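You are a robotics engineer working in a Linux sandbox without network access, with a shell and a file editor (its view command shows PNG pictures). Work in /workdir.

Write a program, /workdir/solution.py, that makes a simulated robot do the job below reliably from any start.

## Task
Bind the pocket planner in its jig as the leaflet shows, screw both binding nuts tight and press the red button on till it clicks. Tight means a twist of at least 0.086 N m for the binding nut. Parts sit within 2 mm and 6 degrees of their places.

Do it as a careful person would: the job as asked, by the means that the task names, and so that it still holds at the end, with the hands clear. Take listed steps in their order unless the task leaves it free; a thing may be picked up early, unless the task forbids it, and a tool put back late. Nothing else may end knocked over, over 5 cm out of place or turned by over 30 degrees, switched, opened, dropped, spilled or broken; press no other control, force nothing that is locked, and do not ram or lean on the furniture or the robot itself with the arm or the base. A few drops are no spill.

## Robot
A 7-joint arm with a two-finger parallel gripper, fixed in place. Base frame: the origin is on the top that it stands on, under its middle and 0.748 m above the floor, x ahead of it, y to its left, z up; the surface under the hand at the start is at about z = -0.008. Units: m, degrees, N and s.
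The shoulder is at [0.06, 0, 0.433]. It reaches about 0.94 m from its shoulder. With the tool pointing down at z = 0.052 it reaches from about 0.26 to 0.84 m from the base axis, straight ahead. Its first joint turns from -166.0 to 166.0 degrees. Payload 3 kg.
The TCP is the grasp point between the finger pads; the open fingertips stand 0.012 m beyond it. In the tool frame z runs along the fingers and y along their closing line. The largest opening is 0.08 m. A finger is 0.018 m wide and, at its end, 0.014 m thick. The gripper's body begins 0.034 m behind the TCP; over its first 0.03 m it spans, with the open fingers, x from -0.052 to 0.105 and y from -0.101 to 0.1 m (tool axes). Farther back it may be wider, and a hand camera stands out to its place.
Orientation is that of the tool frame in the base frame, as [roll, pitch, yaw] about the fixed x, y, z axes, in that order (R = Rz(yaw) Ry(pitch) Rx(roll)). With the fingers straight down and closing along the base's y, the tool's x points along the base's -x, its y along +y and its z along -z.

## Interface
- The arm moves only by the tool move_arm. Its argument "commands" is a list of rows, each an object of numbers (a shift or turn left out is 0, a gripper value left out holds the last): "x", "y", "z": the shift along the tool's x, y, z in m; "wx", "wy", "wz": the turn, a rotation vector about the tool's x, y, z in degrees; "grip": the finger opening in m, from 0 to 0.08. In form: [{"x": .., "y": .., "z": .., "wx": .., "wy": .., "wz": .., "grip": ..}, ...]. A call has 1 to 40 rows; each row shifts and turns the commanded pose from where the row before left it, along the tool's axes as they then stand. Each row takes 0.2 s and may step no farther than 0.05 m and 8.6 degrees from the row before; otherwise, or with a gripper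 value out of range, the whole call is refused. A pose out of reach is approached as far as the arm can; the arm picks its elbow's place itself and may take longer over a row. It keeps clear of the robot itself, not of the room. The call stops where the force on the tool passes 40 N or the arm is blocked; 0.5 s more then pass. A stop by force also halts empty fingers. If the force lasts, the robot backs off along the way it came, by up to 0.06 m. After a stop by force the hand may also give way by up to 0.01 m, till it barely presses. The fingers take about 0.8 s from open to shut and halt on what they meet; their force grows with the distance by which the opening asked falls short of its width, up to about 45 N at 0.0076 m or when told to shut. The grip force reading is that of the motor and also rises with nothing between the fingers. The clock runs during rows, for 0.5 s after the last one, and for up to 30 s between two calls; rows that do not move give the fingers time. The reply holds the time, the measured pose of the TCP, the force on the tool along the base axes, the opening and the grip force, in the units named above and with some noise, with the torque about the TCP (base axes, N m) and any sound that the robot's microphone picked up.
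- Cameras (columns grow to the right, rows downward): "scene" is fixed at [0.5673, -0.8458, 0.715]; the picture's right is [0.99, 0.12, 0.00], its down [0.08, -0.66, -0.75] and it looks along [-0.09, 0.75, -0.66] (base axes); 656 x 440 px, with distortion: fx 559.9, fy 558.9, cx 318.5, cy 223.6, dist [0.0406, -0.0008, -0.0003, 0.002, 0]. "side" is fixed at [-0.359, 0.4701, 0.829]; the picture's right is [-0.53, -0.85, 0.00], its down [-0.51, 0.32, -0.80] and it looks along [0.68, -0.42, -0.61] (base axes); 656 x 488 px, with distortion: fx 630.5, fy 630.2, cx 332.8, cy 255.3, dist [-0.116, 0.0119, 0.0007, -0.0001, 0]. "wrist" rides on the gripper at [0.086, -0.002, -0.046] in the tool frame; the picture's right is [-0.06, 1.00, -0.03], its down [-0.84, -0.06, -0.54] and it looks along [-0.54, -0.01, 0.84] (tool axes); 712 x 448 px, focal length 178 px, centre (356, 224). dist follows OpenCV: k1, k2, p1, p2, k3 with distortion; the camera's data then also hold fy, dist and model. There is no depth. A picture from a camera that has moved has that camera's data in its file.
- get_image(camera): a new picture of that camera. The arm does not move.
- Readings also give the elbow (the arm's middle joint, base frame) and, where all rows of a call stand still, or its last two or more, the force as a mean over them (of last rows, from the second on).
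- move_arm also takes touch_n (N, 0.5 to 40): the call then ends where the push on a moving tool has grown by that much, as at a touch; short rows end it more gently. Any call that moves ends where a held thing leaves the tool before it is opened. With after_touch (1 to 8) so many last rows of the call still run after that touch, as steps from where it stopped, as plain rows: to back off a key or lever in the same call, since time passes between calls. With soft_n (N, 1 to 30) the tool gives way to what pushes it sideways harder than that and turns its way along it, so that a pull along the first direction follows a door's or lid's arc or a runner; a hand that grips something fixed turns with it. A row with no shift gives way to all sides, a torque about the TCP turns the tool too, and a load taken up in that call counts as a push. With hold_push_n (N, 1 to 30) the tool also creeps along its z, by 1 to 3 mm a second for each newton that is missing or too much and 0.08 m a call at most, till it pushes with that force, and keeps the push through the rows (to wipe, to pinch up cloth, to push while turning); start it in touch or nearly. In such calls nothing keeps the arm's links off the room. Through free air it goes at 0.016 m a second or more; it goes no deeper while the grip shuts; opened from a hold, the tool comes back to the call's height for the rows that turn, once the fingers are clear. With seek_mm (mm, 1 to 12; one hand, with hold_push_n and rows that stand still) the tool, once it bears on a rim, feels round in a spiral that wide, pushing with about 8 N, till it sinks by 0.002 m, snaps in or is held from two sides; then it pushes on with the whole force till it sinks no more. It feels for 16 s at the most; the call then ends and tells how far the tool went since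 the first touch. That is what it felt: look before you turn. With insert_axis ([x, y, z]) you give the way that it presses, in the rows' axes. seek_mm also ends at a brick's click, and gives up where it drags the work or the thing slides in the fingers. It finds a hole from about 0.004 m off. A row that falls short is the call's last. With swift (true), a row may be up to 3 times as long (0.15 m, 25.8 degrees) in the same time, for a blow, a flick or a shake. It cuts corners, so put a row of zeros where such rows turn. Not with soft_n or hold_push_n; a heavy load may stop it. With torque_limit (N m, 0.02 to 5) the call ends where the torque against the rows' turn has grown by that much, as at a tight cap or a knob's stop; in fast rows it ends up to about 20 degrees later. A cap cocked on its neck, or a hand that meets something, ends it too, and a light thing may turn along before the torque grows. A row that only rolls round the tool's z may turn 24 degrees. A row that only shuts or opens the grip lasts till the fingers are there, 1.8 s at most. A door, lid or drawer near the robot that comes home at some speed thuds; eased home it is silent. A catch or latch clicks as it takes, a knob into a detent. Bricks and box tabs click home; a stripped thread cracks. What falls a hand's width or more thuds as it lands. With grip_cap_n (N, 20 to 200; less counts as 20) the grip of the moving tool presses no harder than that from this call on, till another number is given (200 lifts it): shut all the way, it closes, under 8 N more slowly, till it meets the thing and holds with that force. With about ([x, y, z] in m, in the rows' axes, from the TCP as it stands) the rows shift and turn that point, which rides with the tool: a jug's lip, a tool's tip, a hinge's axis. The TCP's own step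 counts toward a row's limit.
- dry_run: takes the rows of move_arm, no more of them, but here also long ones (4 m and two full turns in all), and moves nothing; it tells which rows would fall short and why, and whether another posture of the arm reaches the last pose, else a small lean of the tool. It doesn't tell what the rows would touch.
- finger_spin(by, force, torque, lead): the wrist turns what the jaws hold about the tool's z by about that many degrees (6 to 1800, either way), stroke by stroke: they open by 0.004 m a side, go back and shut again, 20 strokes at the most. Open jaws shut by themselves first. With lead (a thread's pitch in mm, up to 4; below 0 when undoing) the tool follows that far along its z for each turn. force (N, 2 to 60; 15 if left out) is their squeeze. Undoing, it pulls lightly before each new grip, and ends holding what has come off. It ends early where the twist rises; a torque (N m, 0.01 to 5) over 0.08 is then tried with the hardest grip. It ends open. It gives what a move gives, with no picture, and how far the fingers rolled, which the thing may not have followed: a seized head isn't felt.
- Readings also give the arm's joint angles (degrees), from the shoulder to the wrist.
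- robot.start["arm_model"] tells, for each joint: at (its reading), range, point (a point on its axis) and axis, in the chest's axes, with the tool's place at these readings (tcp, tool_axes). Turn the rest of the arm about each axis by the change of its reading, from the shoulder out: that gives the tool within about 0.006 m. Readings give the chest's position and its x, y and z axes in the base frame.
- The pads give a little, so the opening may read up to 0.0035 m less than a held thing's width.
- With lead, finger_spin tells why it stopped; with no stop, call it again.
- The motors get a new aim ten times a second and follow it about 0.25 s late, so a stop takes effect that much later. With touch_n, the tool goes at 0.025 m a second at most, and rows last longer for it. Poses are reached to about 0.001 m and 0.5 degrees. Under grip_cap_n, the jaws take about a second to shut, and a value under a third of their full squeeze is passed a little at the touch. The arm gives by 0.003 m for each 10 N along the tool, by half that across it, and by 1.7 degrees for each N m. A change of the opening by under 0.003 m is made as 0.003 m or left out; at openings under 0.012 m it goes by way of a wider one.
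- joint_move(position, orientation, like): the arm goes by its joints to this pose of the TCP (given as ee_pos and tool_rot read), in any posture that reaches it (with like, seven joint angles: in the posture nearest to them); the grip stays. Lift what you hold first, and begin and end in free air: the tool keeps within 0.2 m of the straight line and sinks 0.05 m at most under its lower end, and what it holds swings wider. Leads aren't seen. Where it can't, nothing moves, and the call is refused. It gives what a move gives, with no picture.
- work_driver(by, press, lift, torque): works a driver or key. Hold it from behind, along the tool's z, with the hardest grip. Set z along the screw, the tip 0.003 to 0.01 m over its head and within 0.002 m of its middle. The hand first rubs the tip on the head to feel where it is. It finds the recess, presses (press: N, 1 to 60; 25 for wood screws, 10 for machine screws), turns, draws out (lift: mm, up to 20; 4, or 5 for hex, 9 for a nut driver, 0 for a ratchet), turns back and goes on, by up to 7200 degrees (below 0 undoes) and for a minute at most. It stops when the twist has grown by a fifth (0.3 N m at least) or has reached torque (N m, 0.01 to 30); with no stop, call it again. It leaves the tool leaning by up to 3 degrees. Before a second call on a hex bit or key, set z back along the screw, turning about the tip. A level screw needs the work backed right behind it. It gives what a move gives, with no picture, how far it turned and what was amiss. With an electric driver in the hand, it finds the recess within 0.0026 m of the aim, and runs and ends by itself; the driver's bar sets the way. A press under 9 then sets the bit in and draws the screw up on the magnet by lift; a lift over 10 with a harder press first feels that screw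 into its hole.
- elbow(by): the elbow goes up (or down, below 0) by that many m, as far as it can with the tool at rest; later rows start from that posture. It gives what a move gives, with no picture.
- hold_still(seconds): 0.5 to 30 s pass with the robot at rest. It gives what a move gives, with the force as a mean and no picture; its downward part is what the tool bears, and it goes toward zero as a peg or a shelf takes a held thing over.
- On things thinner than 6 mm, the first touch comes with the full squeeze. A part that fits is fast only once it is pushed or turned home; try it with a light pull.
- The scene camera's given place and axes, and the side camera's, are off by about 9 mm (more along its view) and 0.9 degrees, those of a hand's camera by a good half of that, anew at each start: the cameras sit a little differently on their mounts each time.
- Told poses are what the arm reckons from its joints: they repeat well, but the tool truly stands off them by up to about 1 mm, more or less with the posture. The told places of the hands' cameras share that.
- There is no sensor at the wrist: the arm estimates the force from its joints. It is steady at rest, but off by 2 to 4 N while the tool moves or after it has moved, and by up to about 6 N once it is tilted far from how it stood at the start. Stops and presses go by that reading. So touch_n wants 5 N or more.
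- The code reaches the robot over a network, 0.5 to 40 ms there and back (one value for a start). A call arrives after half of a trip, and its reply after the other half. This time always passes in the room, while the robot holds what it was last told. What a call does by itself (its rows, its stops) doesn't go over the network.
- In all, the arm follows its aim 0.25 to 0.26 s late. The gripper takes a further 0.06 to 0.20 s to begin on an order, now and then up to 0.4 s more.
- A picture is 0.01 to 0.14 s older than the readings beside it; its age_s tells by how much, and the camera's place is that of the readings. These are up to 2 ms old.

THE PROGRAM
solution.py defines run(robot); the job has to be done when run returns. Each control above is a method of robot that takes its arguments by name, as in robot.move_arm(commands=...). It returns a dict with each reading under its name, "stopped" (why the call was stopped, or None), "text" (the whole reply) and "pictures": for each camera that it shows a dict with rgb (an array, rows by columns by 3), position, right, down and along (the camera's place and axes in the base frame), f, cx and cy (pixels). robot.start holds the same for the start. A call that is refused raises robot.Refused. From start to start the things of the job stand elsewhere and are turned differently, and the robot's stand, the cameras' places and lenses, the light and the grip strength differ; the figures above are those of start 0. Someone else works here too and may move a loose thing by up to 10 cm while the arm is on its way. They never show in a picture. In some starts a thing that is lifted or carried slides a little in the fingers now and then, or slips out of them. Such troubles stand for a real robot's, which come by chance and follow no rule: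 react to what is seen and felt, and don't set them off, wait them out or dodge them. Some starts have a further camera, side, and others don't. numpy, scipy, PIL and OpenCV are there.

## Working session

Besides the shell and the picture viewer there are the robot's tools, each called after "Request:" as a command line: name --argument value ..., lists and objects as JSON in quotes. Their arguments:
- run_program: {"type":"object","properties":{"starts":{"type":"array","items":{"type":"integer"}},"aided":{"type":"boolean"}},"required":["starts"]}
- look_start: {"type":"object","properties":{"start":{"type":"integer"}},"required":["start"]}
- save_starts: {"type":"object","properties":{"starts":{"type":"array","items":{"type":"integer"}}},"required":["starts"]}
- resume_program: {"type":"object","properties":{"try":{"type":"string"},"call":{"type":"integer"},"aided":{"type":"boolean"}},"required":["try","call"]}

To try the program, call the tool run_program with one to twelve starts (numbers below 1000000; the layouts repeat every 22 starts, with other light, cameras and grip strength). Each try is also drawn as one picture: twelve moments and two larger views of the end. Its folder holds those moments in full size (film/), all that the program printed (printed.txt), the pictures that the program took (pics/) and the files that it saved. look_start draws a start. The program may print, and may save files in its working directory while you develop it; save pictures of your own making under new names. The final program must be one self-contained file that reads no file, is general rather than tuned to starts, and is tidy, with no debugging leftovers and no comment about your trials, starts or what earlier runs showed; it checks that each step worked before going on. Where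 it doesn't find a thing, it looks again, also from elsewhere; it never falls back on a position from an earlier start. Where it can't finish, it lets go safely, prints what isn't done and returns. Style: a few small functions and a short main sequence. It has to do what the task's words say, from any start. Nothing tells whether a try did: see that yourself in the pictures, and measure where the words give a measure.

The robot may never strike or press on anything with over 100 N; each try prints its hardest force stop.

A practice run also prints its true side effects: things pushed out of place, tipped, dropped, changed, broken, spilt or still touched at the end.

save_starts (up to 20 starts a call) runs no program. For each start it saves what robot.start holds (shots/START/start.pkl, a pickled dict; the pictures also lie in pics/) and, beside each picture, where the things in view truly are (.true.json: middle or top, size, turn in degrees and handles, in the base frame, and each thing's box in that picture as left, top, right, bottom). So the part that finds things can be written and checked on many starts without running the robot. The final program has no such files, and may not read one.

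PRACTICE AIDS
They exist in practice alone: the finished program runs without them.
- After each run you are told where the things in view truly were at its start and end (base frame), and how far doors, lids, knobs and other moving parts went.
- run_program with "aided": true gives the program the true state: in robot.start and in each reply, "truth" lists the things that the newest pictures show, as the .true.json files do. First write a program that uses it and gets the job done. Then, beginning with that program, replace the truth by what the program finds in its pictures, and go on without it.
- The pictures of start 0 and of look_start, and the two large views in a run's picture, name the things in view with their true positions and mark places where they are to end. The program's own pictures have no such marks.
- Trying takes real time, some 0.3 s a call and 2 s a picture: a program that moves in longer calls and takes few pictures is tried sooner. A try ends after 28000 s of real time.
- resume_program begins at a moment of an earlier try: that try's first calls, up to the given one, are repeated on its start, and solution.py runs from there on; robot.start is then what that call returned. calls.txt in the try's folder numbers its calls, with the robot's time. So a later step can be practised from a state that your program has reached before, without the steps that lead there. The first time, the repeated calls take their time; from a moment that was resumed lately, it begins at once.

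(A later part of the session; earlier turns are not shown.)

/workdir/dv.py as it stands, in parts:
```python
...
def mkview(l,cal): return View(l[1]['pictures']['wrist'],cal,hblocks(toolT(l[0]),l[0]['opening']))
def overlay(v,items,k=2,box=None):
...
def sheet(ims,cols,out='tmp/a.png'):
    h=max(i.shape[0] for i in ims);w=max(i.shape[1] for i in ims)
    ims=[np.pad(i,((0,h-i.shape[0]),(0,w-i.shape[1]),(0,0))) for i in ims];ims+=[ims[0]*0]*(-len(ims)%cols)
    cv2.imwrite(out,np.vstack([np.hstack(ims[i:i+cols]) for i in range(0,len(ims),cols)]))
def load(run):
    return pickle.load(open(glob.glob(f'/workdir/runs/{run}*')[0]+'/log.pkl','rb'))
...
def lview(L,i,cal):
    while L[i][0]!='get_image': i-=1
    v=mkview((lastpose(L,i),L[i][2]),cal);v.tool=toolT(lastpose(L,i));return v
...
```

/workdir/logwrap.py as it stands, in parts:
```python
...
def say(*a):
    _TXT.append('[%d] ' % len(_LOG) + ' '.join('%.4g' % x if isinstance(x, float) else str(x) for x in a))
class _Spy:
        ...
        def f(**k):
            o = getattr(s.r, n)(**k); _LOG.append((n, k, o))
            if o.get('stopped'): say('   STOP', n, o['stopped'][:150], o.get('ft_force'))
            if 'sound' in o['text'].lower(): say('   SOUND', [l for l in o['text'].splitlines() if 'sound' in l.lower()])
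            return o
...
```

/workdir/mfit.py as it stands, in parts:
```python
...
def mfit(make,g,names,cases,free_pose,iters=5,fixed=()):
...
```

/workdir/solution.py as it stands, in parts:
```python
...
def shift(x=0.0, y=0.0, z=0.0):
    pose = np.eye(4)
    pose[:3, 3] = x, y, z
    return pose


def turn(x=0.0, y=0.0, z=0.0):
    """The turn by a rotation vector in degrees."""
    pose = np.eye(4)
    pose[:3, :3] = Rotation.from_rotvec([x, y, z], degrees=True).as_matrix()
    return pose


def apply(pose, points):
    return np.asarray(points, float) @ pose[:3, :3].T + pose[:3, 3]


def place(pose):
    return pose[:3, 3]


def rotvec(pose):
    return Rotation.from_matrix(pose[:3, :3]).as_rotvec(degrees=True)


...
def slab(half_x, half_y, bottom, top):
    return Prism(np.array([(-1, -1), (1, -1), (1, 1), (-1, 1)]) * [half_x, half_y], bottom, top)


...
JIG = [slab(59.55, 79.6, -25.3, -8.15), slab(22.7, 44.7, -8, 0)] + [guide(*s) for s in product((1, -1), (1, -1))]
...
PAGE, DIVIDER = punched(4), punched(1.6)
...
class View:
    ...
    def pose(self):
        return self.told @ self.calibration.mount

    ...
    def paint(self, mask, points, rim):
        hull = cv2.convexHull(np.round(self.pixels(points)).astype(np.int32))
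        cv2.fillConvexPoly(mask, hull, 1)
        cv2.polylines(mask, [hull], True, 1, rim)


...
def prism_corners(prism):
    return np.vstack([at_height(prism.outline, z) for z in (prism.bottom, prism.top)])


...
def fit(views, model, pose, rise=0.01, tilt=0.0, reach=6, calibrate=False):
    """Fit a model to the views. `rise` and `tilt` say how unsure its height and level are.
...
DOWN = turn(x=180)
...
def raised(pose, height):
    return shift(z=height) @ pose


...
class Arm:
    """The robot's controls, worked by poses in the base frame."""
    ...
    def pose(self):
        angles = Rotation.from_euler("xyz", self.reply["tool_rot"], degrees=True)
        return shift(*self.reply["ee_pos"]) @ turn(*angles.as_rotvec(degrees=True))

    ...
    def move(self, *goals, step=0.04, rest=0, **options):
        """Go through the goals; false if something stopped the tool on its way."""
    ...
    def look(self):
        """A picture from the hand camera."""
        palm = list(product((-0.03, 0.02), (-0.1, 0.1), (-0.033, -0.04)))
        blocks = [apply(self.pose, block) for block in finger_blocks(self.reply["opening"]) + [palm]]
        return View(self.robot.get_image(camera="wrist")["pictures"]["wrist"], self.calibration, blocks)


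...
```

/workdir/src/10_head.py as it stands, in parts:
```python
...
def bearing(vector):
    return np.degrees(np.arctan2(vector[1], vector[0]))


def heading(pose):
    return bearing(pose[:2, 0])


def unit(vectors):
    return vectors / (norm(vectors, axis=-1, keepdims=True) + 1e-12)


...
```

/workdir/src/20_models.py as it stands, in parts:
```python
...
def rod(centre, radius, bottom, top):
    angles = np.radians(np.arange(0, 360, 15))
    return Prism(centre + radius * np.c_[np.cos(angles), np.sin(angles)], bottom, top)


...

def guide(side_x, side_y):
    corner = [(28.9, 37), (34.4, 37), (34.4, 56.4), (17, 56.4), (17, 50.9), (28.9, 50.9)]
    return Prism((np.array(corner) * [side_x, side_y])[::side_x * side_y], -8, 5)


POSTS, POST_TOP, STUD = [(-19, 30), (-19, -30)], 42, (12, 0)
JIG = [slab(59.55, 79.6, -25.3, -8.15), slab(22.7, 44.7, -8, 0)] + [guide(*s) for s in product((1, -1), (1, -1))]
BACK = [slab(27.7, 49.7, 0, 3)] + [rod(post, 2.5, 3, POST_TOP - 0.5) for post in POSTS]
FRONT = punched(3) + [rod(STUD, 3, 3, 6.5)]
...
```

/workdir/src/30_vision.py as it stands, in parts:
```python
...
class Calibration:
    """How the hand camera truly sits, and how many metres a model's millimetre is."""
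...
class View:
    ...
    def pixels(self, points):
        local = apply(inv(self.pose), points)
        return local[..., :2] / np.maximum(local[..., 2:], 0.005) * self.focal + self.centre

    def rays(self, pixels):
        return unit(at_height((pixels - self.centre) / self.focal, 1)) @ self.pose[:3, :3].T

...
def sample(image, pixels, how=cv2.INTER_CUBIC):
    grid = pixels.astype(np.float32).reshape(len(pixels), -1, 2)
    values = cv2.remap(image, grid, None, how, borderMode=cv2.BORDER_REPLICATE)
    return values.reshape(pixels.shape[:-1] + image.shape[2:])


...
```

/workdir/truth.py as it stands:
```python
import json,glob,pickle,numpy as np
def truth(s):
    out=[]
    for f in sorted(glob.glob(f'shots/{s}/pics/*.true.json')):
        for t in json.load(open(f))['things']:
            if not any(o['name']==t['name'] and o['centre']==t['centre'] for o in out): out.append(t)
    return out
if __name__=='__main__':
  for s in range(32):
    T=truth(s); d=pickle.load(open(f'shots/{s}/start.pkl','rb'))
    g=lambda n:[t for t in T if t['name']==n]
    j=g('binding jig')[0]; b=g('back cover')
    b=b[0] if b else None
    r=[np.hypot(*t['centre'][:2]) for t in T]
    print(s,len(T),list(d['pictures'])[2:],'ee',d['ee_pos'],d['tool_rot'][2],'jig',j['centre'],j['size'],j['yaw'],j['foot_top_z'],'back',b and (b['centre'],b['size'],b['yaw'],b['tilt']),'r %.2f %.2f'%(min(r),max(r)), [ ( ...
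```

```bash
cd /workdir && grep "STOP\|open\|SOUND" runs/008_start15/log.txt | cut -c1-130; cat > t8.py <<'EOF'
from dv import *
L=load('008_');cal=Calibration()
print(L[75][2]['text']);print(L[74][2]['text'])
sheet([lview(L,i,cal).rgb[:,:,::-1] for i in (71,76,94,103)],2)
EOF
python t8.py
```

```text
[13]    STOP move_arm stopped in row 9: the force on the tool changed by as much as was asked; the commanded pose now lies on the 
[21]   open 0.0575
[37]   open 0.0575
[43]    STOP move_arm stopped in row 9: the force on the tool changed by as much as was asked; the commanded pose now lies on the 
[45]    STOP move_arm stopped in row 4: the force on the tool changed by as much as was asked; the commanded pose now lies on the 
[58]   open 0.0575
[64]    STOP move_arm stopped in row 21: the force on the tool changed by as much as was asked; the commanded pose now lies on the
[75]   open 0.0575
[76]    STOP move_arm stopped in row 26: the held thing left the tool; the commanded pose is now the measured one [-0.2, 0.4, 0.4]
[93]   open 0.0575
[98]    STOP move_arm stopped in row 5: the force on the tool changed by as much as was asked; the commanded pose now lies on the 
[100]    STOP move_arm stopped in row 4: the force on the tool changed by as much as was asked; the commanded pose now lies on the
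[102]    STOP move_arm stopped in row 15: the force on the tool changed by as much as was asked; the commanded pose now lies on th
clock: 130.4
ee_pos: [0.5744, 0.0042, 0.128]
tool_rot: [-179.9, 0.0, -131.8]
ft_force: [-0.2, 0.4, 0.4]
wrist_torque: [-0.12, 0.09, -0.19]
opening: 0.0336
gripper_force: 0.3
joint angles: [11.2, 29.0, -8.9, 132.3, 12.8, 19.4, -56.9]
elbow: [0.2829, 0.0311, 0.6699]
joints allow a turn about the tool's z of: [210.0, -200.0]
chest position: [-0.0001, 0.0001, 0.4331]
chest axes: [[1.0, 0.0, 0.0], [0.0, 1.0, 0.0], [0.0, 0.0, 1.0]]
stopped in row 26: the held thing left the tool; the commanded pose is now the measured one
clock: 124.7
ee_pos: [0.4754, 0.0784, 0.0281]
tool_rot: [-179.7, -0.4, 57.1]
ft_force: [0.9, 0.3, 0.6]
mean force: [0.61, 0.07, 0.84]
wrist_torque: [0.08, 0.36, 0.04]
opening: 0.0575
gripper_force: 18.1
joint angles: [42.4, 44.4, -19.0, 133.7, 76.7, 14.0, 75.3]
elbow: [0.2821, 0.1669, 0.604]
joints allow a turn about the tool's z of: [40.0, -360.0]
chest position: [-0.0001, 0.0001, 0.4331]
chest axes: [[1.0, 0.0, 0.0], [0.0, 1.0, 0.0], [0.0, 0.0, 1.0]]
```

View /workdir/tmp/a.png

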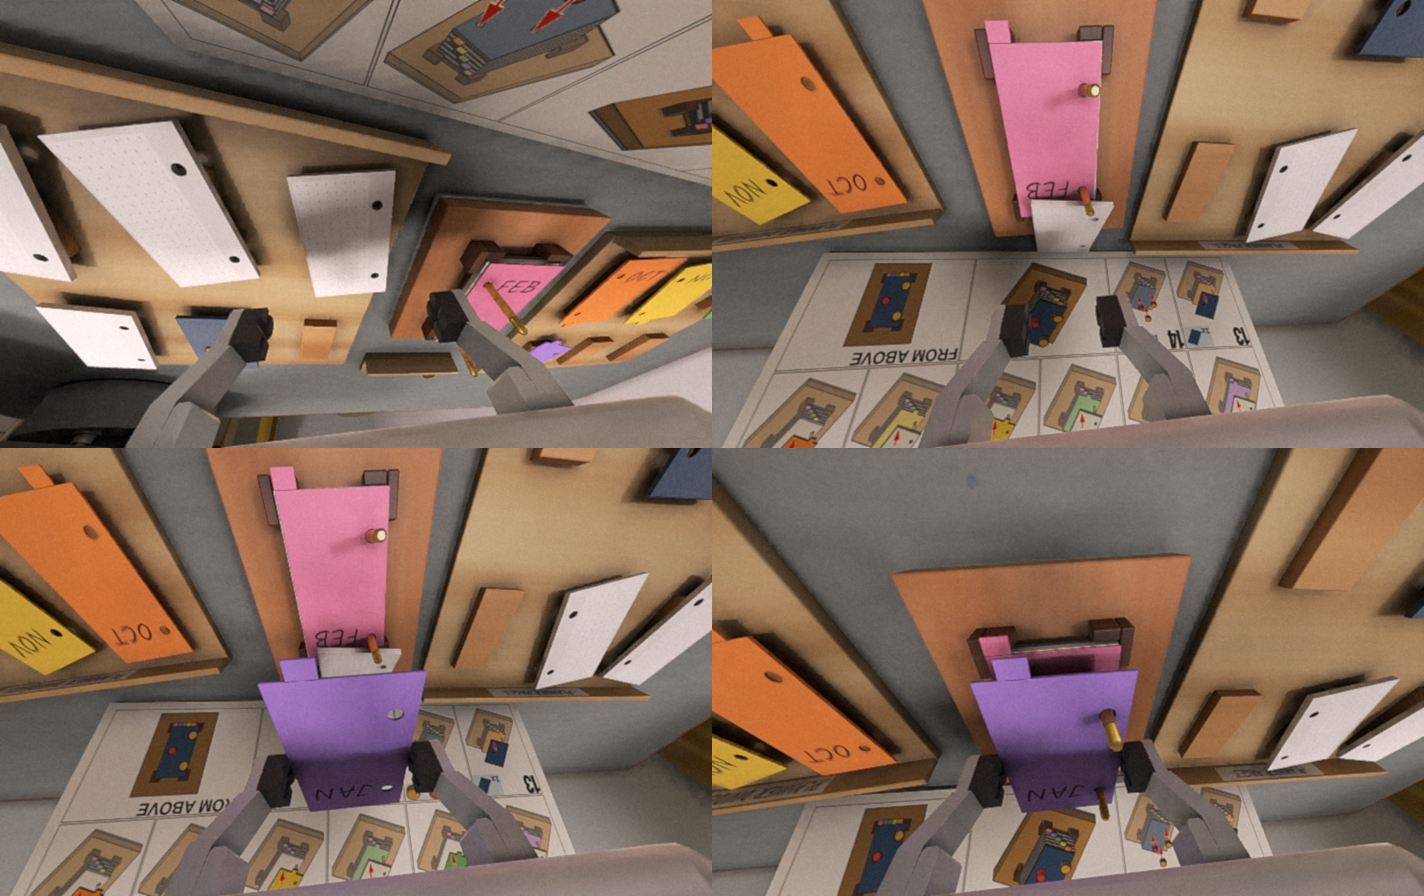

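```bash
cd /workdir && sed -n '38,43p;93,98p' runs/008_start15/calls.txt | cut -c1-150; cat > e2.py <<'EOF'
def err(a,b):
    d=inv(b)@a; return np.r_[place(d)*1e3,rotvec(d)]
def run(robot):
    arm=Arm(robot);cal=arm.calibration;cal.mm=mm=.001042;cal.mount=shift(.00233,.00056,.0012)@turn(.26,-.51,.1)
    M=DIVIDER if robot.start['clock']>120 else PAGE
    Hd=inv(turn(z=-90)@shift(0,0,M[0].top/2*mm)@DOWN@shift(z=-.008));J=shift(.535,-.038,.0288)@turn(z=-42)
    home=arm.pose
    def see():
        v=arm.look();f=fit([v],M,arm.pose@Hd,tilt=5);v.paint(v.hidden,apply(f.pose,prism_corners(slab(28,59,0,3))*mm),5)
        g=fit([v],JIG,J,rise=0);say('   hand',err(inv(arm.pose)@f.pose,Hd),f.body,'jig',err(g.pose,J)[[0,1,5]])
    see()
    for push,(dx,dy) in zip((3,3,3,6,6,6),((1.5,0),(0,1.5),(-1.2,-1),(1.2,-1.2),(-1.5,.5),(0,0))):
        arm.move(home@shift(dx/1e3,dy/1e3))
        t=arm.reply['clock']
        for k in range(2):
            arm.reply=robot.move_arm(commands=[{'x':0}]*3,hold_push_n=push,seek_mm=3);arm.aim=arm.pose
            say(push,dx,dy,err(arm.pose,home),arm.reply['clock']-t,arm.reply['text'].splitlines()[-1][:250])
            if err(arm.pose,home)[2]>17: break
        see()
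        arm.move(raised(arm.aim,home[2,3]-arm.aim[2,3]+.002),step=.005)
EOF
cat src/[0-4]*.py e2.py logwrap.py > solution.py
```

```text
38 66.0 s get_image
39 67.6 s move_arm
40 68.9 s move_arm
41 70.2 s move_arm
42 72.5 s move_arm
43 75.2 s move_arm
93 161.5 s move_arm
94 161.6 s get_image
95 163.1 s move_arm
96 164.4 s move_arm
97 166.0 s move_arm
98 168.7 s move_arm
```

Request:
resume_program --try "008_start15" --call 96

```text
start 15: the program ran to its end; ended at 334 s after 29 calls; force stops 0; side effects: pl jan is still touched; picture: runs/009_start15/film.png
truly, at the start (base frame, m): binding jig middle [0.535, -0.038, 0.017], turned -42.0 degrees; back cover middle [0.349, -0.036, 0.038], turned 126.0 degrees; page block middle [0.34, 0.224, 0.018], turned 121.0 degrees; pink divider middle [0.628, -0.329, 0.017], turned 151.0 degrees; page block middle [0.408, 0.155, 0.018], turned 150.0 degrees; purple divider middle [0.552, -0.272, 0.017], turned 120.0 degrees; page block middle [0.699, -0.378, 0.018], turned 136.0 degrees; green divider middle [0.794, -0.269, 0.017], turned -7.0 degrees; page block middle [0.236, 0.123, 0.018], turned 126.0 degrees; yellow divider middle [0.712, -0.208, 0.017], turned -23.0 degrees; page block middle [0.475, 0.079, 0.018], turned 147.0 degrees; orange divider middle [0.648, -0.154, 0.017], turned -36.0 degrees; front cover middle [0.296, 0.049, 0.02], turned 134.0 degrees; binding nut middle [0.372, -0.132, 0.013], turned -25.0 degrees; binding nut middle [0.418, -0.204, 0.013], turned 103.0 degrees; cover button middle [0.395, -0.161, 0.012], turned -90.0 degrees
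truly, at the end (base frame, m): binding jig middle [0.531, -0.039, 0.017], turned -42.0 degrees; back cover middle [0.531, -0.038, 0.051], turned -42.0 degrees; page block middle [0.34, 0.224, 0.018], turned 121.0 degrees; pink divider middle [0.528, -0.042, 0.037], turned -43.0 degrees; page block middle [0.408, 0.155, 0.018], turned 150.0 degrees; purple divider middle [0.533, -0.035, 0.079], turned -41.0 degrees; page block middle [0.532, -0.038, 0.034], turned -42.0 degrees; green divider middle [0.794, -0.269, 0.017], turned -7.0 degrees; page block middle [0.236, 0.123, 0.018], turned 126.0 degrees; yellow divider middle [0.712, -0.208, 0.017], turned -23.0 degrees; page block middle [0.58, 0.031, 0.025], turned -47.0 degrees; orange divider middle [0.648, -0.154, 0.017], turned -36.0 degrees; front cover middle [0.296, 0.049, 0.02], turned 134.0 degrees; binding nut middle [0.372, -0.132, 0.013], turned -25.0 degrees; binding nut middle [0.418, -0.204, 0.013], turned 103.0 degrees; cover button middle [0.395, -0.161, 0.012], turned -90.0 degrees
```

```bash
cd /workdir && cat runs/009*/log.txt | cut -c1-330
```

```text
[2]    hand [-0.21  1.43 -1.1  -0.25 -0.38 -0.19] 0.9579 jig [-0.15  0.29  0.  ]
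[4]    STOP move_arm stopped in row 3: it sank and bears again, or is held from two sides; the commanded pose is now the measured one [-0.3, 0.4, 2.3]
[4] 3 1.5 0 [ 0.75 -0.09 23.8   0.3  -0.4  -0.  ] 6.4 stopped in row 3: it sank and bears again, or is held from two sides; the commanded pose is now the measured one
[5]    hand [-0.07  1.17 -0.97 -0.11 -0.28 -0.2 ] 0.8842 jig [ 0.11 -0.1  -0.  ]
[8] 3 0 1.5 [ 3.36  2.92 29.11  0.41 -1.    0.5 ] 21.3 chest axes: [[1.0, 0.0, 0.0001], [0.0, 1.0, 0.0], [-0.0001, 0.0, 1.0]]
[9]    hand [-0.27  1.21 -0.35  3.71 -0.46 -0.15] 0.8763 jig [-1.28 -1.58  0.  ]
[12]    STOP move_arm stopped in row 3: it sank and bears again, or is held from two sides; the commanded pose is now the measured one [0.4, 0.3, 1.0]
[12] 3 -1.2 -1 [ 0.46  1.16 12.91 -0.3   0.71 -0.69] 6.3 stopped in row 3: it sank and bears again, or is held from two sides; the commanded pose is now the measured one
[13] 3 -1.2 -1 [ 4.07  2.95 30.51  0.1   0.2   0.8 ] 26 chest axes: [[1.0, 0.0, 0.0001], [0.0, 1.0, 0.0], [-0.0001, 0.0, 1.0]]
[14]    hand [-0.15  1.24  0.07  5.86 -0.67 -0.07] 0.9062 jig [-1.76 -0.47 -0.09]
[17] 6 1.2 -1.2 [ 2.42 -1.54  6.09 -1.08  1.04 -2.68] 17 chest axes: [[1.0, 0.0, 0.0001], [0.0, 1.0, 0.0], [-0.0001, 0.0, 1.0]]
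[18] 6 1.2 -1.2 [ 1.23  3.97 10.62 -1.28  1.62 -1.37] 33.7 chest axes: [[1.0, 0.0, 0.0], [0.0, 1.0, 0.0], [0.0, 0.0, 1.0]]
[19]    hand [-0.07  0.92  0.82 -1.27  1.34  0.14] 0.7273 jig [-1.79 -0.82 -0.09]
[22] 6 -1.5 0.5 [-5.63  0.89  6.11 -0.41 -0.39 -1.1 ] 17.5 chest axes: [[1.0, 0.0, 0.0001], [0.0, 1.0, 0.0], [-0.0001, 0.0, 1.0]]
[23] 6 -1.5 0.5 [-8.33  1.03  6.22 -0.5  -0.21  0.8 ] 34.2 chest axes: [[1.0, 0.0, 0.0001], [0.0, 1.0, 0.0], [-0.0001, 0.0, 1.0]]
[24]    hand [-0.28  0.79  0.91 -0.41  1.36  0.11] 0.8922 jig [-2.2   0.46  0.12]
[27] 6 0 0 [-2.97  1.45  5.81  0.5   0.   -0.3 ] 17.6 chest axes: [[1.0, 0.0, 0.0001], [0.0, 1.0, 0.0], [-0.0001, 0.0, 1.0]]
[28] 6 0 0 [-4.34  3.36  5.83  0.1   0.1   0.5 ] 34.3 chest axes: [[1.0, 0.0, 0.0001], [0.0, 1.0, 0.0], [-0.0001, 0.0, 1.0]]
[29]    hand [-0.13  0.78  0.66 -0.18  1.11  0.15] 0.898 jig [-1.87 -3.32  0.03]
```

```bash
cd /workdir && cat > t8.py <<'EOF'
from dv import *
L=load('008_');cal=Calibration();cal.mm=mm=.001042;cal.mount=shift(.00233,.00056,.0012)@turn(.26,-.51,.1)
Hd=inv(turn(z=-90)@shift(0,0,1.5*mm)@DOWN@shift(z=-.008));ims=[]
for i in (22,26):
    v=lview(L,i,cal);f=fit([v],BACK,v.tool@Hd,tilt=5)
    im=overlay(v,[(BACK,f.pose)],10)
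    ims+=[cv2.getRectSubPix(im,(400,700),tuple(np.round(v.pixels(apply(f.pose,np.array([*POSTS[1],35])*cal.mm))*10)+.5))]
for i,M in ((47,PAGE),(103,DIVIDER)):
    v=lview(L,i,cal);f=fit([v],M,v.tool@Hd,tilt=5)
    im=overlay(v,[(M,f.pose)],10)
    ims+=[cv2.getRectSubPix(im,(400,700),tuple(np.round(v.pixels(apply(f.pose,np.array([*POSTS[1],12])*cal.mm))*10)+.5))]
sheet(ims,4)
EOF
python t8.py
```

```text
(no output)
```

View /workdir/tmp/a.png

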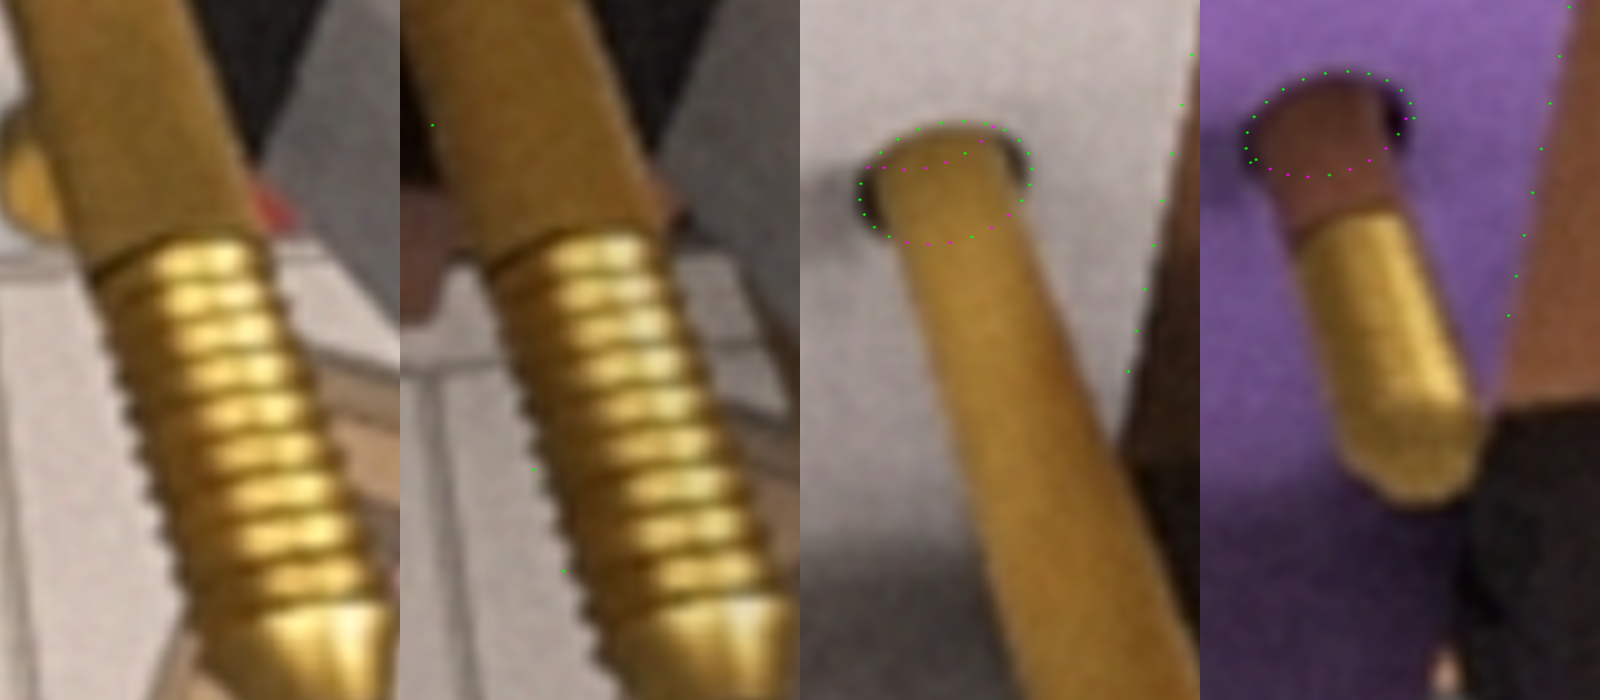

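```bash
cd /workdir && cat > t9.py <<'EOF'
from mfit import *
C=pickle.load(open('tmp/cal3.pkl','rb'));cases=[]
for s in C:
    L=pickle.load(open(f'runs/005_start{s}/log.pkl','rb'));cal=Calibration();cal.mount,cal.mm,P=C[s]
    t=[t for t in L[11][1]['truth'] if t['name']=='back cover'][0];v=mkview(L[11],cal)
    F=[fit([v],BACK,shift(*t['centre'])@turn(a,b,0)@turn(z=t['yaw'])@shift(z=-.021),tilt=15,reach=8) for a,b in product((-10,0,10),repeat=2)]
    f=max(F,key=lambda f:f.body+f.detail);print(s,t['tilt'],np.degrees(np.arccos(f.pose[2,2])).round(1),np.round([g.body for g in F],2),f.detail.round(2))
    cases.append([[v],f.pose])
L=load('008_');cal=Calibration();cal.mm=mm=.001042;cal.mount=shift(.00233,.00056,.0012)@turn(.26,-.51,.1);J=shift(.535,-.038,.0288)@turn(z=-42)
for i in (29,): v=lview(L,i,cal);cases.append([[v],fit([v],BACK,J).pose])
names='hx hy px py r z1 r2 z2'.split()
def make(g):
    hx,hy,px,py,r,z1,r2,z2=g
    return [slab(hx,hy,0,3)]+[p for s in(1,-1) for p in(rod((-px,s*py),r,3,z1),rod((-px,s*py),r2,z2-.01,z2))]
g=mfit(make,[27.7,49.7,19,30,2.45,40.7,1.7,42],names,cases,dict(tilt=5),4,fixed=['hy'])
ims=[]
for vs,P in cases:
    M=make(g);o=[]
    for d in((.5,.5),(-.5,-.5)):
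        f=fit(vs,M[1:],P@shift(*np.array(d)/1e3),rise=0,reach=2);o.append(err(f.pose@shift(-.019),P@shift(-.019))[[0,1,5]])
    print(*o,f.body.round(2),f.detail.round(2));ims.append(overlay(vs[0],[(M,P)],3,(460,460)))
sheet(ims,3)
EOF
python t9.py
```

```text
0 13 13.2 [0.24 0.28 0.26 0.98 0.97 0.19 0.98 0.97 0.43] 0.8
4 0 0.2 [0.51 0.97 0.42 0.97 0.97 0.56 0.92 0.97 0.58] 0.72
6 0 0.2 [0.55 0.93 0.95 0.95 0.92 0.94 0.62 0.95 0.53] 0.65
9 0 0.3 [0.33 0.39 0.42 1.   0.98 0.96 0.33 0.98 0.55] 0.71
13 17 17.0 [0.23 0.96 0.97 0.2  0.96 0.97 0.18 0.97 0.95] 0.76
17 13 13.3 [0.45 0.4  0.19 0.95 0.58 0.19 0.95 0.95 0.34] 0.62
19 0 0.4 [0.48 0.49 0.5  0.99 0.99 0.99 0.49 0.99 0.51] 0.58
20 11 10.7 [0.26 0.47 0.47 0.95 0.78 0.5  0.94 0.95 0.18] 0.65
{'hx': 27.77, 'hy': 49.7, 'px': 19.02, 'py': 30.0, 'r': 2.46, 'z1': 40.9, 'r2': 1.58, 'z2': 42.13} 0.191
{'hx': 27.8, 'hy': 49.7, 'px': 19.03, 'py': 29.99, 'r': 2.47, 'z1': 40.91, 'r2': 1.5, 'z2': 42.17} 0.17
{'hx': 27.81, 'hy': 49.7, 'px': 19.03, 'py': 29.98, 'r': 2.48, 'z1': 40.88, 'r2': 1.47, 'z2': 42.17} 0.155
{'hx': 27.81, 'hy': 49.7, 'px': 19.03, 'py': 29.98, 'r': 2.48, 'z1': 40.87, 'r2': 1.46, 'z2': 42.18} 0.154
glare [-0.06  0.    0.15 -0.01  0.07  0.07 -0.15 -0.1   0.02]
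[0.03 0.   0.01] [0.01 0.03 0.07] 0.75 0.68
[-0.01 -0.01 -0.03] [-0.01 -0.01 -0.03] 0.79 0.66
[-0.05 -0.03 -0.2 ] [-0.04 -0.02 -0.17] 0.66 0.51
[-0.01 -0.01 -0.02] [-0.01 -0.01 -0.03] 0.65 0.8
[0.04 0.08 0.25] [-0.12  0.1   0.21] 0.84 0.84
[0.01 0.07 0.16] [ 0.09 -0.01  0.21] 0.78 0.65
[-0.04 -0.01 -0.08] [-0.05 -0.01 -0.09] 0.65 0.83
[0.03 0.02 0.04] [ 0.03 -0.04 -0.04] 0.78 0.72
[ 0.   -0.03  0.07] [-0.01 -0.05  0.06] 0.59 0.7
```

View /workdir/tmp/a.png

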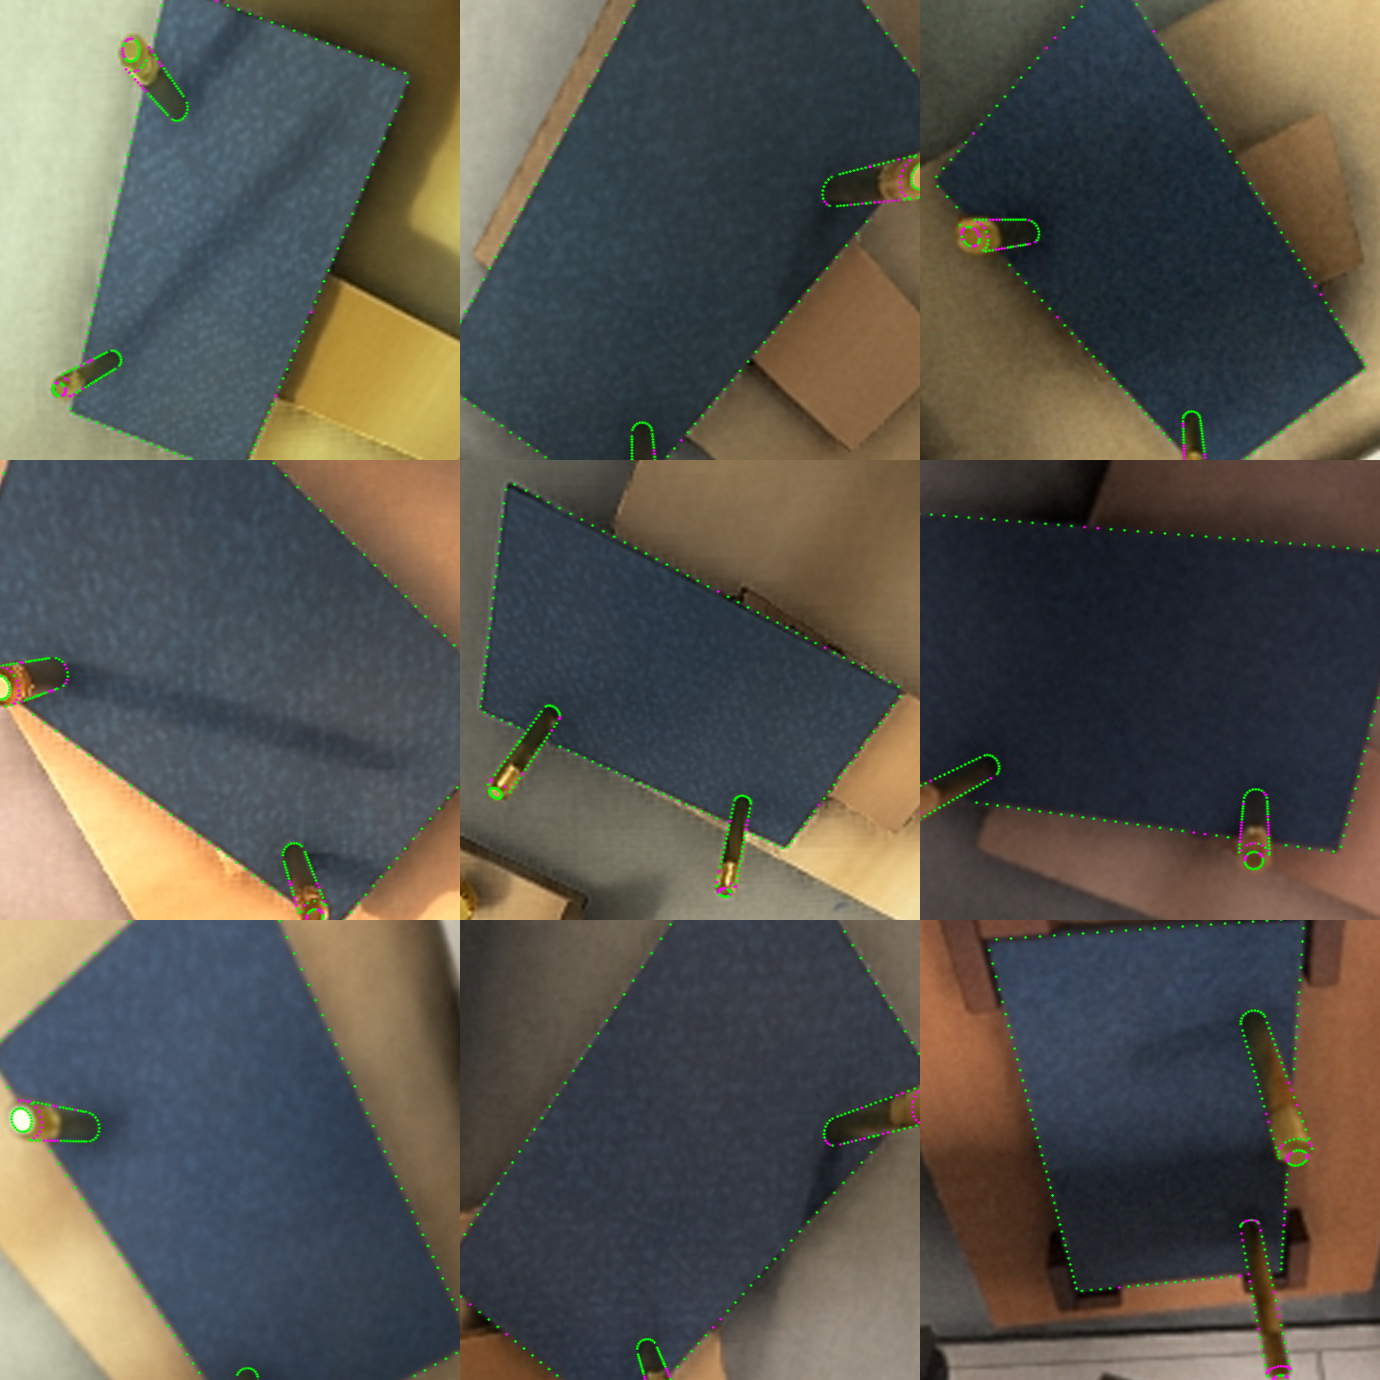

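```bash
cd /workdir && python - <<'EOF'
s=open('src/20_models.py').read()
s=s.replace("""def guide(side_x""","""def posts(bottom):
    return [prism for post in POSTS for prism in (rod(post, 2.48, bottom, 40.9), rod(post, 1.46, POST_TOP, POST_TOP))]


def guide(side_x""").replace("42, (12, 0)","42.2, (12, 0)").replace("[rod(post, 2.5, 3, POST_TOP - 0.5) for post in POSTS]","posts(3)").replace("27.7,","27.75,")
open('src/20_models.py','w').write(s)
EOF
cat > t10.py <<'EOF'
from dv import *
def cloud(first, second):
    sift = cv2.SIFT_create(contrastThreshold=0.02)
    (spots_a, looks_a), (spots_b, looks_b) = (sift.detectAndCompute(v.rgb, 1 - v.hidden) for v in (first, second))
    pairs = [a for a, b in cv2.BFMatcher().knnMatch(looks_a, looks_b, k=2) if a.distance < 0.8 * b.distance]
    a = first.rays(np.array([spots_a[pair.queryIdx].pt for pair in pairs]))
    b = second.rays(np.array([spots_b[pair.trainIdx].pt for pair in pairs]))
    base, normal = place(second.pose) - place(first.pose), np.cross(a, b)
    depth = (np.cross(base, b) * normal).sum(1) / (normal ** 2).sum(1)
    meet = (abs(unit(normal) @ base) < 0.004) & (depth > 0.1) & (depth < 0.9)
    return (place(first.pose) + a * depth[:, None])[meet]
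C=pickle.load(open('tmp/cal3.pkl','rb'));ims=[]
for s in C:
    L=pickle.load(open(f'runs/005_start{s}/log.pkl','rb'));cal=Calibration();cal.mount,cal.mm,P=C[s]
    vs=[mkview(l,cal) for l in L[:10]]
    Q=[cloud(vs[i],vs[j]) for i,j in((0,1),(0,4),(4,9),(4,6),(2,4))];n=[(q[:,2]>.07).sum() for q in Q];Q=np.vstack(Q[1:4]);Q=Q[(Q[:,2]>.06)&(norm(Q-place(P),axis=1)<.45)]
    T=Q[np.random.default_rng(0).integers(len(Q),size=(3,500))];N=unit(np.cross(T[1]-T[0],T[2]-T[0]))
    inl=(abs(((Q[:,None]-T[0])*N).sum(2))<.004)&(abs(N[:,2])>.1);I=Q[inl[:,inl.sum(0).argmax()]]
    nn=np.linalg.svd(I-I.mean(0))[2][2];nn*=np.sign(nn[2]);desk=P[2,3]-28*cal.mm
    x=unit(np.cross([0,0,1],nn));y=np.cross(nn,x);o=I.mean(0);o=o-y*(o[2]-desk)/y[2];o=o+x*((place(P)-o)@x)
    print(s,n,len(Q),len(I),'tilt %.1f dir %.1f jig %.1f dist %.3f'%(np.degrees(np.arcsin(nn[2])),bearing(x),heading(P),norm((o-place(P))[:2])))
    X,Y=np.meshgrid(np.arange(-.33,.33,.001),np.arange(.34,-.01,-.001));G=o+X[...,None]*x+Y[...,None]*y
    im=sample(vs[0].rgb,vs[0].pixels(G))[...,::-1].copy();im[::50,::4]=0;im[::4,30::50]=0;ims.append(im)
sheet(ims,2)
EOF
python t10.py
```

```text
0 [np.int64(5), np.int64(2), np.int64(1), np.int64(1), np.int64(7)] 5 5 tilt 44.4 dir -40.3 jig 132.7 dist 0.066
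4 [np.int64(2), np.int64(3), np.int64(6), np.int64(4), np.int64(19)] 19 16 tilt 33.2 dir 3.7 jig 5.1 dist 0.118
6 [np.int64(24), np.int64(2), np.int64(1), np.int64(0), np.int64(19)] 3 3 tilt 70.1 dir 58.6 jig -88.6 dist 0.286
9 [np.int64(0), np.int64(0), np.int64(0), np.int64(0), np.int64(1)] 2 0 tilt 90.0 dir 0.0 jig 15.6 dist nan
13 [np.int64(4), np.int64(0), np.int64(1), np.int64(0), np.int64(0)] 1 0 tilt 90.0 dir 0.0 jig -4.3 dist nan
17 [np.int64(14), np.int64(3), np.int64(1), np.int64(5), np.int64(4)] 21 17 tilt 32.8 dir -47.9 jig -58.9 dist 0.124
19 [np.int64(0), np.int64(1), np.int64(1), np.int64(0), np.int64(6)] 8 7 tilt 64.8 dir -178.3 jig -6.8 dist 0.299
20 [np.int64(12), np.int64(5), np.int64(4), np.int64(17), np.int64(16)] 30 27 tilt 30.5 dir -83.6 jig -88.4 dist 0.127/workdir/t10.py:19: RuntimeWarning: Mean of empty slice.
  nn=np.linalg.svd(I-I.mean(0))[2][2];nn*=np.sign(nn[2]);desk=P[2,3]-28*cal.mm
numpy/_core/_methods.py:136: RuntimeWarning: invalid value encountered in divide
  ret = um.true_divide(
/workdir/t10.py:20: RuntimeWarning: Mean of empty slice.
  x=unit(np.cross([0,0,1],nn));y=np.cross(nn,x);o=I.mean(0);o=o-y*(o[2]-desk)/y[2];o=o+x*((place(P)-o)@x)
```

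View /workdir/tmp/a.png

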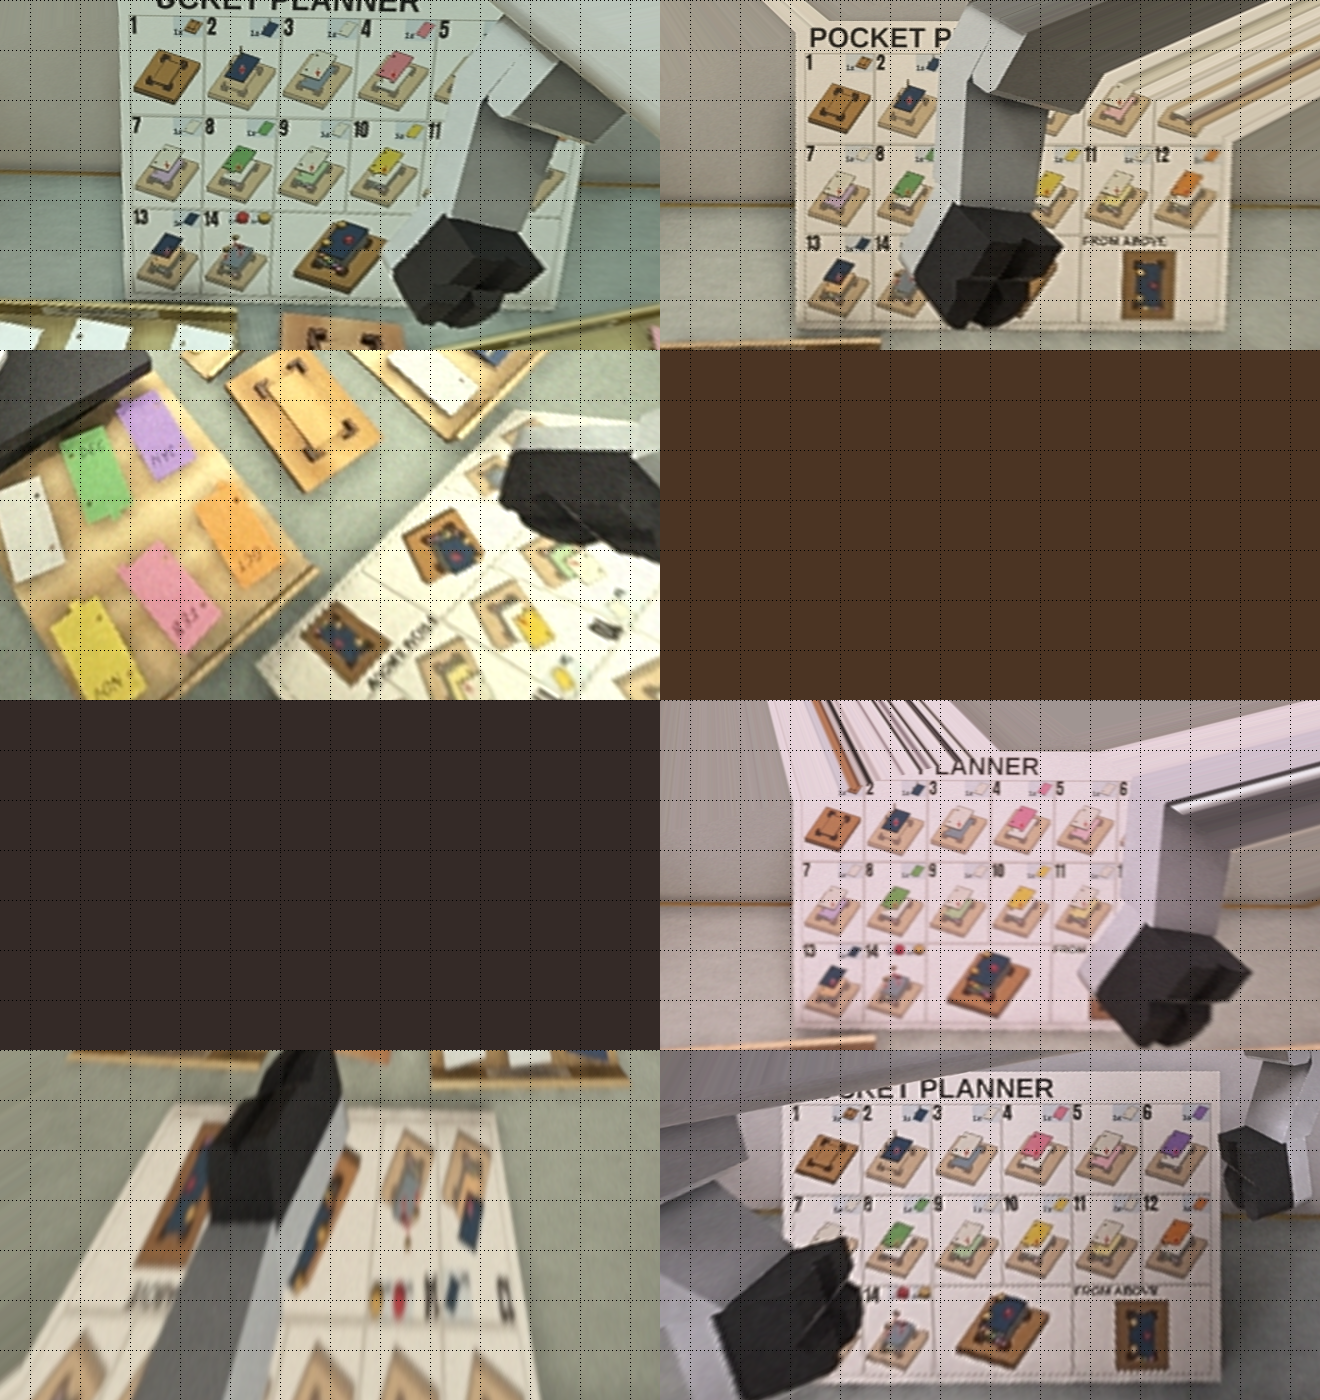

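```bash
cd /workdir && cat > t11.py <<'EOF'
from dv import *
from truth import truth
def colour(v,P):
    g=np.array(list(product(np.linspace(-12,20,6),np.linspace(-40,40,12),[2])))*v.calibration.mm
    px=v.pixels(apply(P,g))
    if sample(v.hidden,px,0).any(): return None
    c=np.log(sample(v.light,px,cv2.INTER_LINEAR)+.01);m=np.median(c,0);d=c-m
    return m,np.percentile(norm(d-d.mean(1,keepdims=True),axis=1),75)
D=[]
for s in range(32):
    d=pickle.load(open(f'shots/{s}/start.pkl','rb'));v=mkview((d,d),Calibration());o={}
    for t in truth(s):
        if .04<t['size'][0]<.07:
            f=fit([v],PAGE,shift(*t['centre'][:2],t['foot_top_z'][0])@turn(z=t['yaw']),reach=6)
            c=colour(v,f.pose)
            if c and f.body>.8: o.setdefault(t['name'].split()[0].replace('back','cover').replace('front','cover'),[]).append(c)
    D.append(o)
C=pickle.load(open('tmp/cal3.pkl','rb'))
for s in C:
    L=pickle.load(open(f'runs/005_start{s}/log.pkl','rb'));cal=Calibration();cal.mount,cal.mm,P=C[s];v=mkview(L[0],cal);o={}
    for t in L[0][1]['truth']:
        if .04<t['size'][0]<.07:
            c=colour(v,shift(*t['centre'][:2],t['foot_top_z'][0])@turn(z=t['yaw']))
            if c: o.setdefault(t['name'].split()[0].replace('back','cover').replace('front','cover'),[]).append(c)
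    D.append(o)
K='cover page pink purple green yellow orange'.split()
tr=lambda c:np.array([c[0]-c[1],c[2]-c[1],c.max()])
ref={k:np.median([tr(c[0]) for o in D for c in o.get(k,[])],0) for k in K}
R={k:[] for k in K}
for o in D:
    if len(o)<5: continue
    cast=np.median([tr(c[0])-ref[k] for k in o for c in o[k][:1]],0)
    for k in o: R[k]+=[tr(c[0])-cast for c in o[k]]
for k in K:
    a=np.array([tr(c[0]) for o in D for c in o.get(k,[])]);b=np.array(R[k])
    print(k,len(a),ref[k].round(2),'raw',a.min(0).round(2),a.max(0).round(2),'cast',b.min(0).round(2),b.max(0).round(2),'spread',np.percentile([c[1] for o in D for c in o.get(k,[])],[50,95,100]).round(2))
EOF
python t11.py
```

```text
cover 36 [-0.35  0.3  -2.02] raw [-0.52 -0.01 -2.78] [-0.04  0.46 -0.97] cast [-0.41  0.08 -2.8 ] [-0.03  0.53 -1.11] spread [0.07 0.1  0.12]
page 120 [ 0.04 -0.09 -0.12] raw [-0.17 -0.34 -0.93] [0.34 0.06 0.01] cast [-0.13 -0.28 -0.76] [0.3  0.17 0.08] spread [0.01 0.05 0.07]
pink 28 [ 0.92  0.14 -0.39] raw [ 0.34 -0.1  -0.97] [1.38 0.62 0.01] cast [ 0.66 -0.04 -0.65] [ 1.24  0.44 -0.2 ] spread [0.03 0.06 0.15]
purple 27 [ 0.63  0.78 -0.58] raw [ 0.25  0.44 -1.45] [ 0.88  1.07 -0.13] cast [ 0.39  0.5  -0.76] [ 0.73  1.04 -0.25] spread [0.02 0.03 0.03]
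green 21 [-0.6  -1.08 -0.8 ] raw [-0.83 -1.38 -1.78] [-0.26 -0.79 -0.45] cast [-0.89 -1.31 -1.27] [-0.33 -0.73 -0.39] spread [0.02 0.04 0.05]
yellow 27 [ 0.36 -1.78 -0.36] raw [-0.1  -2.69 -0.89] [ 0.56 -1.03  0.01] cast [ 0.11 -2.49 -0.53] [ 0.4  -1.24 -0.06] spread [0.05 0.08 0.1 ]
orange 25 [ 0.91 -1.35 -0.22] raw [ 0.33 -2.19 -0.64] [ 1.24 -0.62  0.  ] cast [ 0.37 -1.98 -0.46] [ 1.08 -0.91 -0.08] spread [0.06 0.15 0.18]
```

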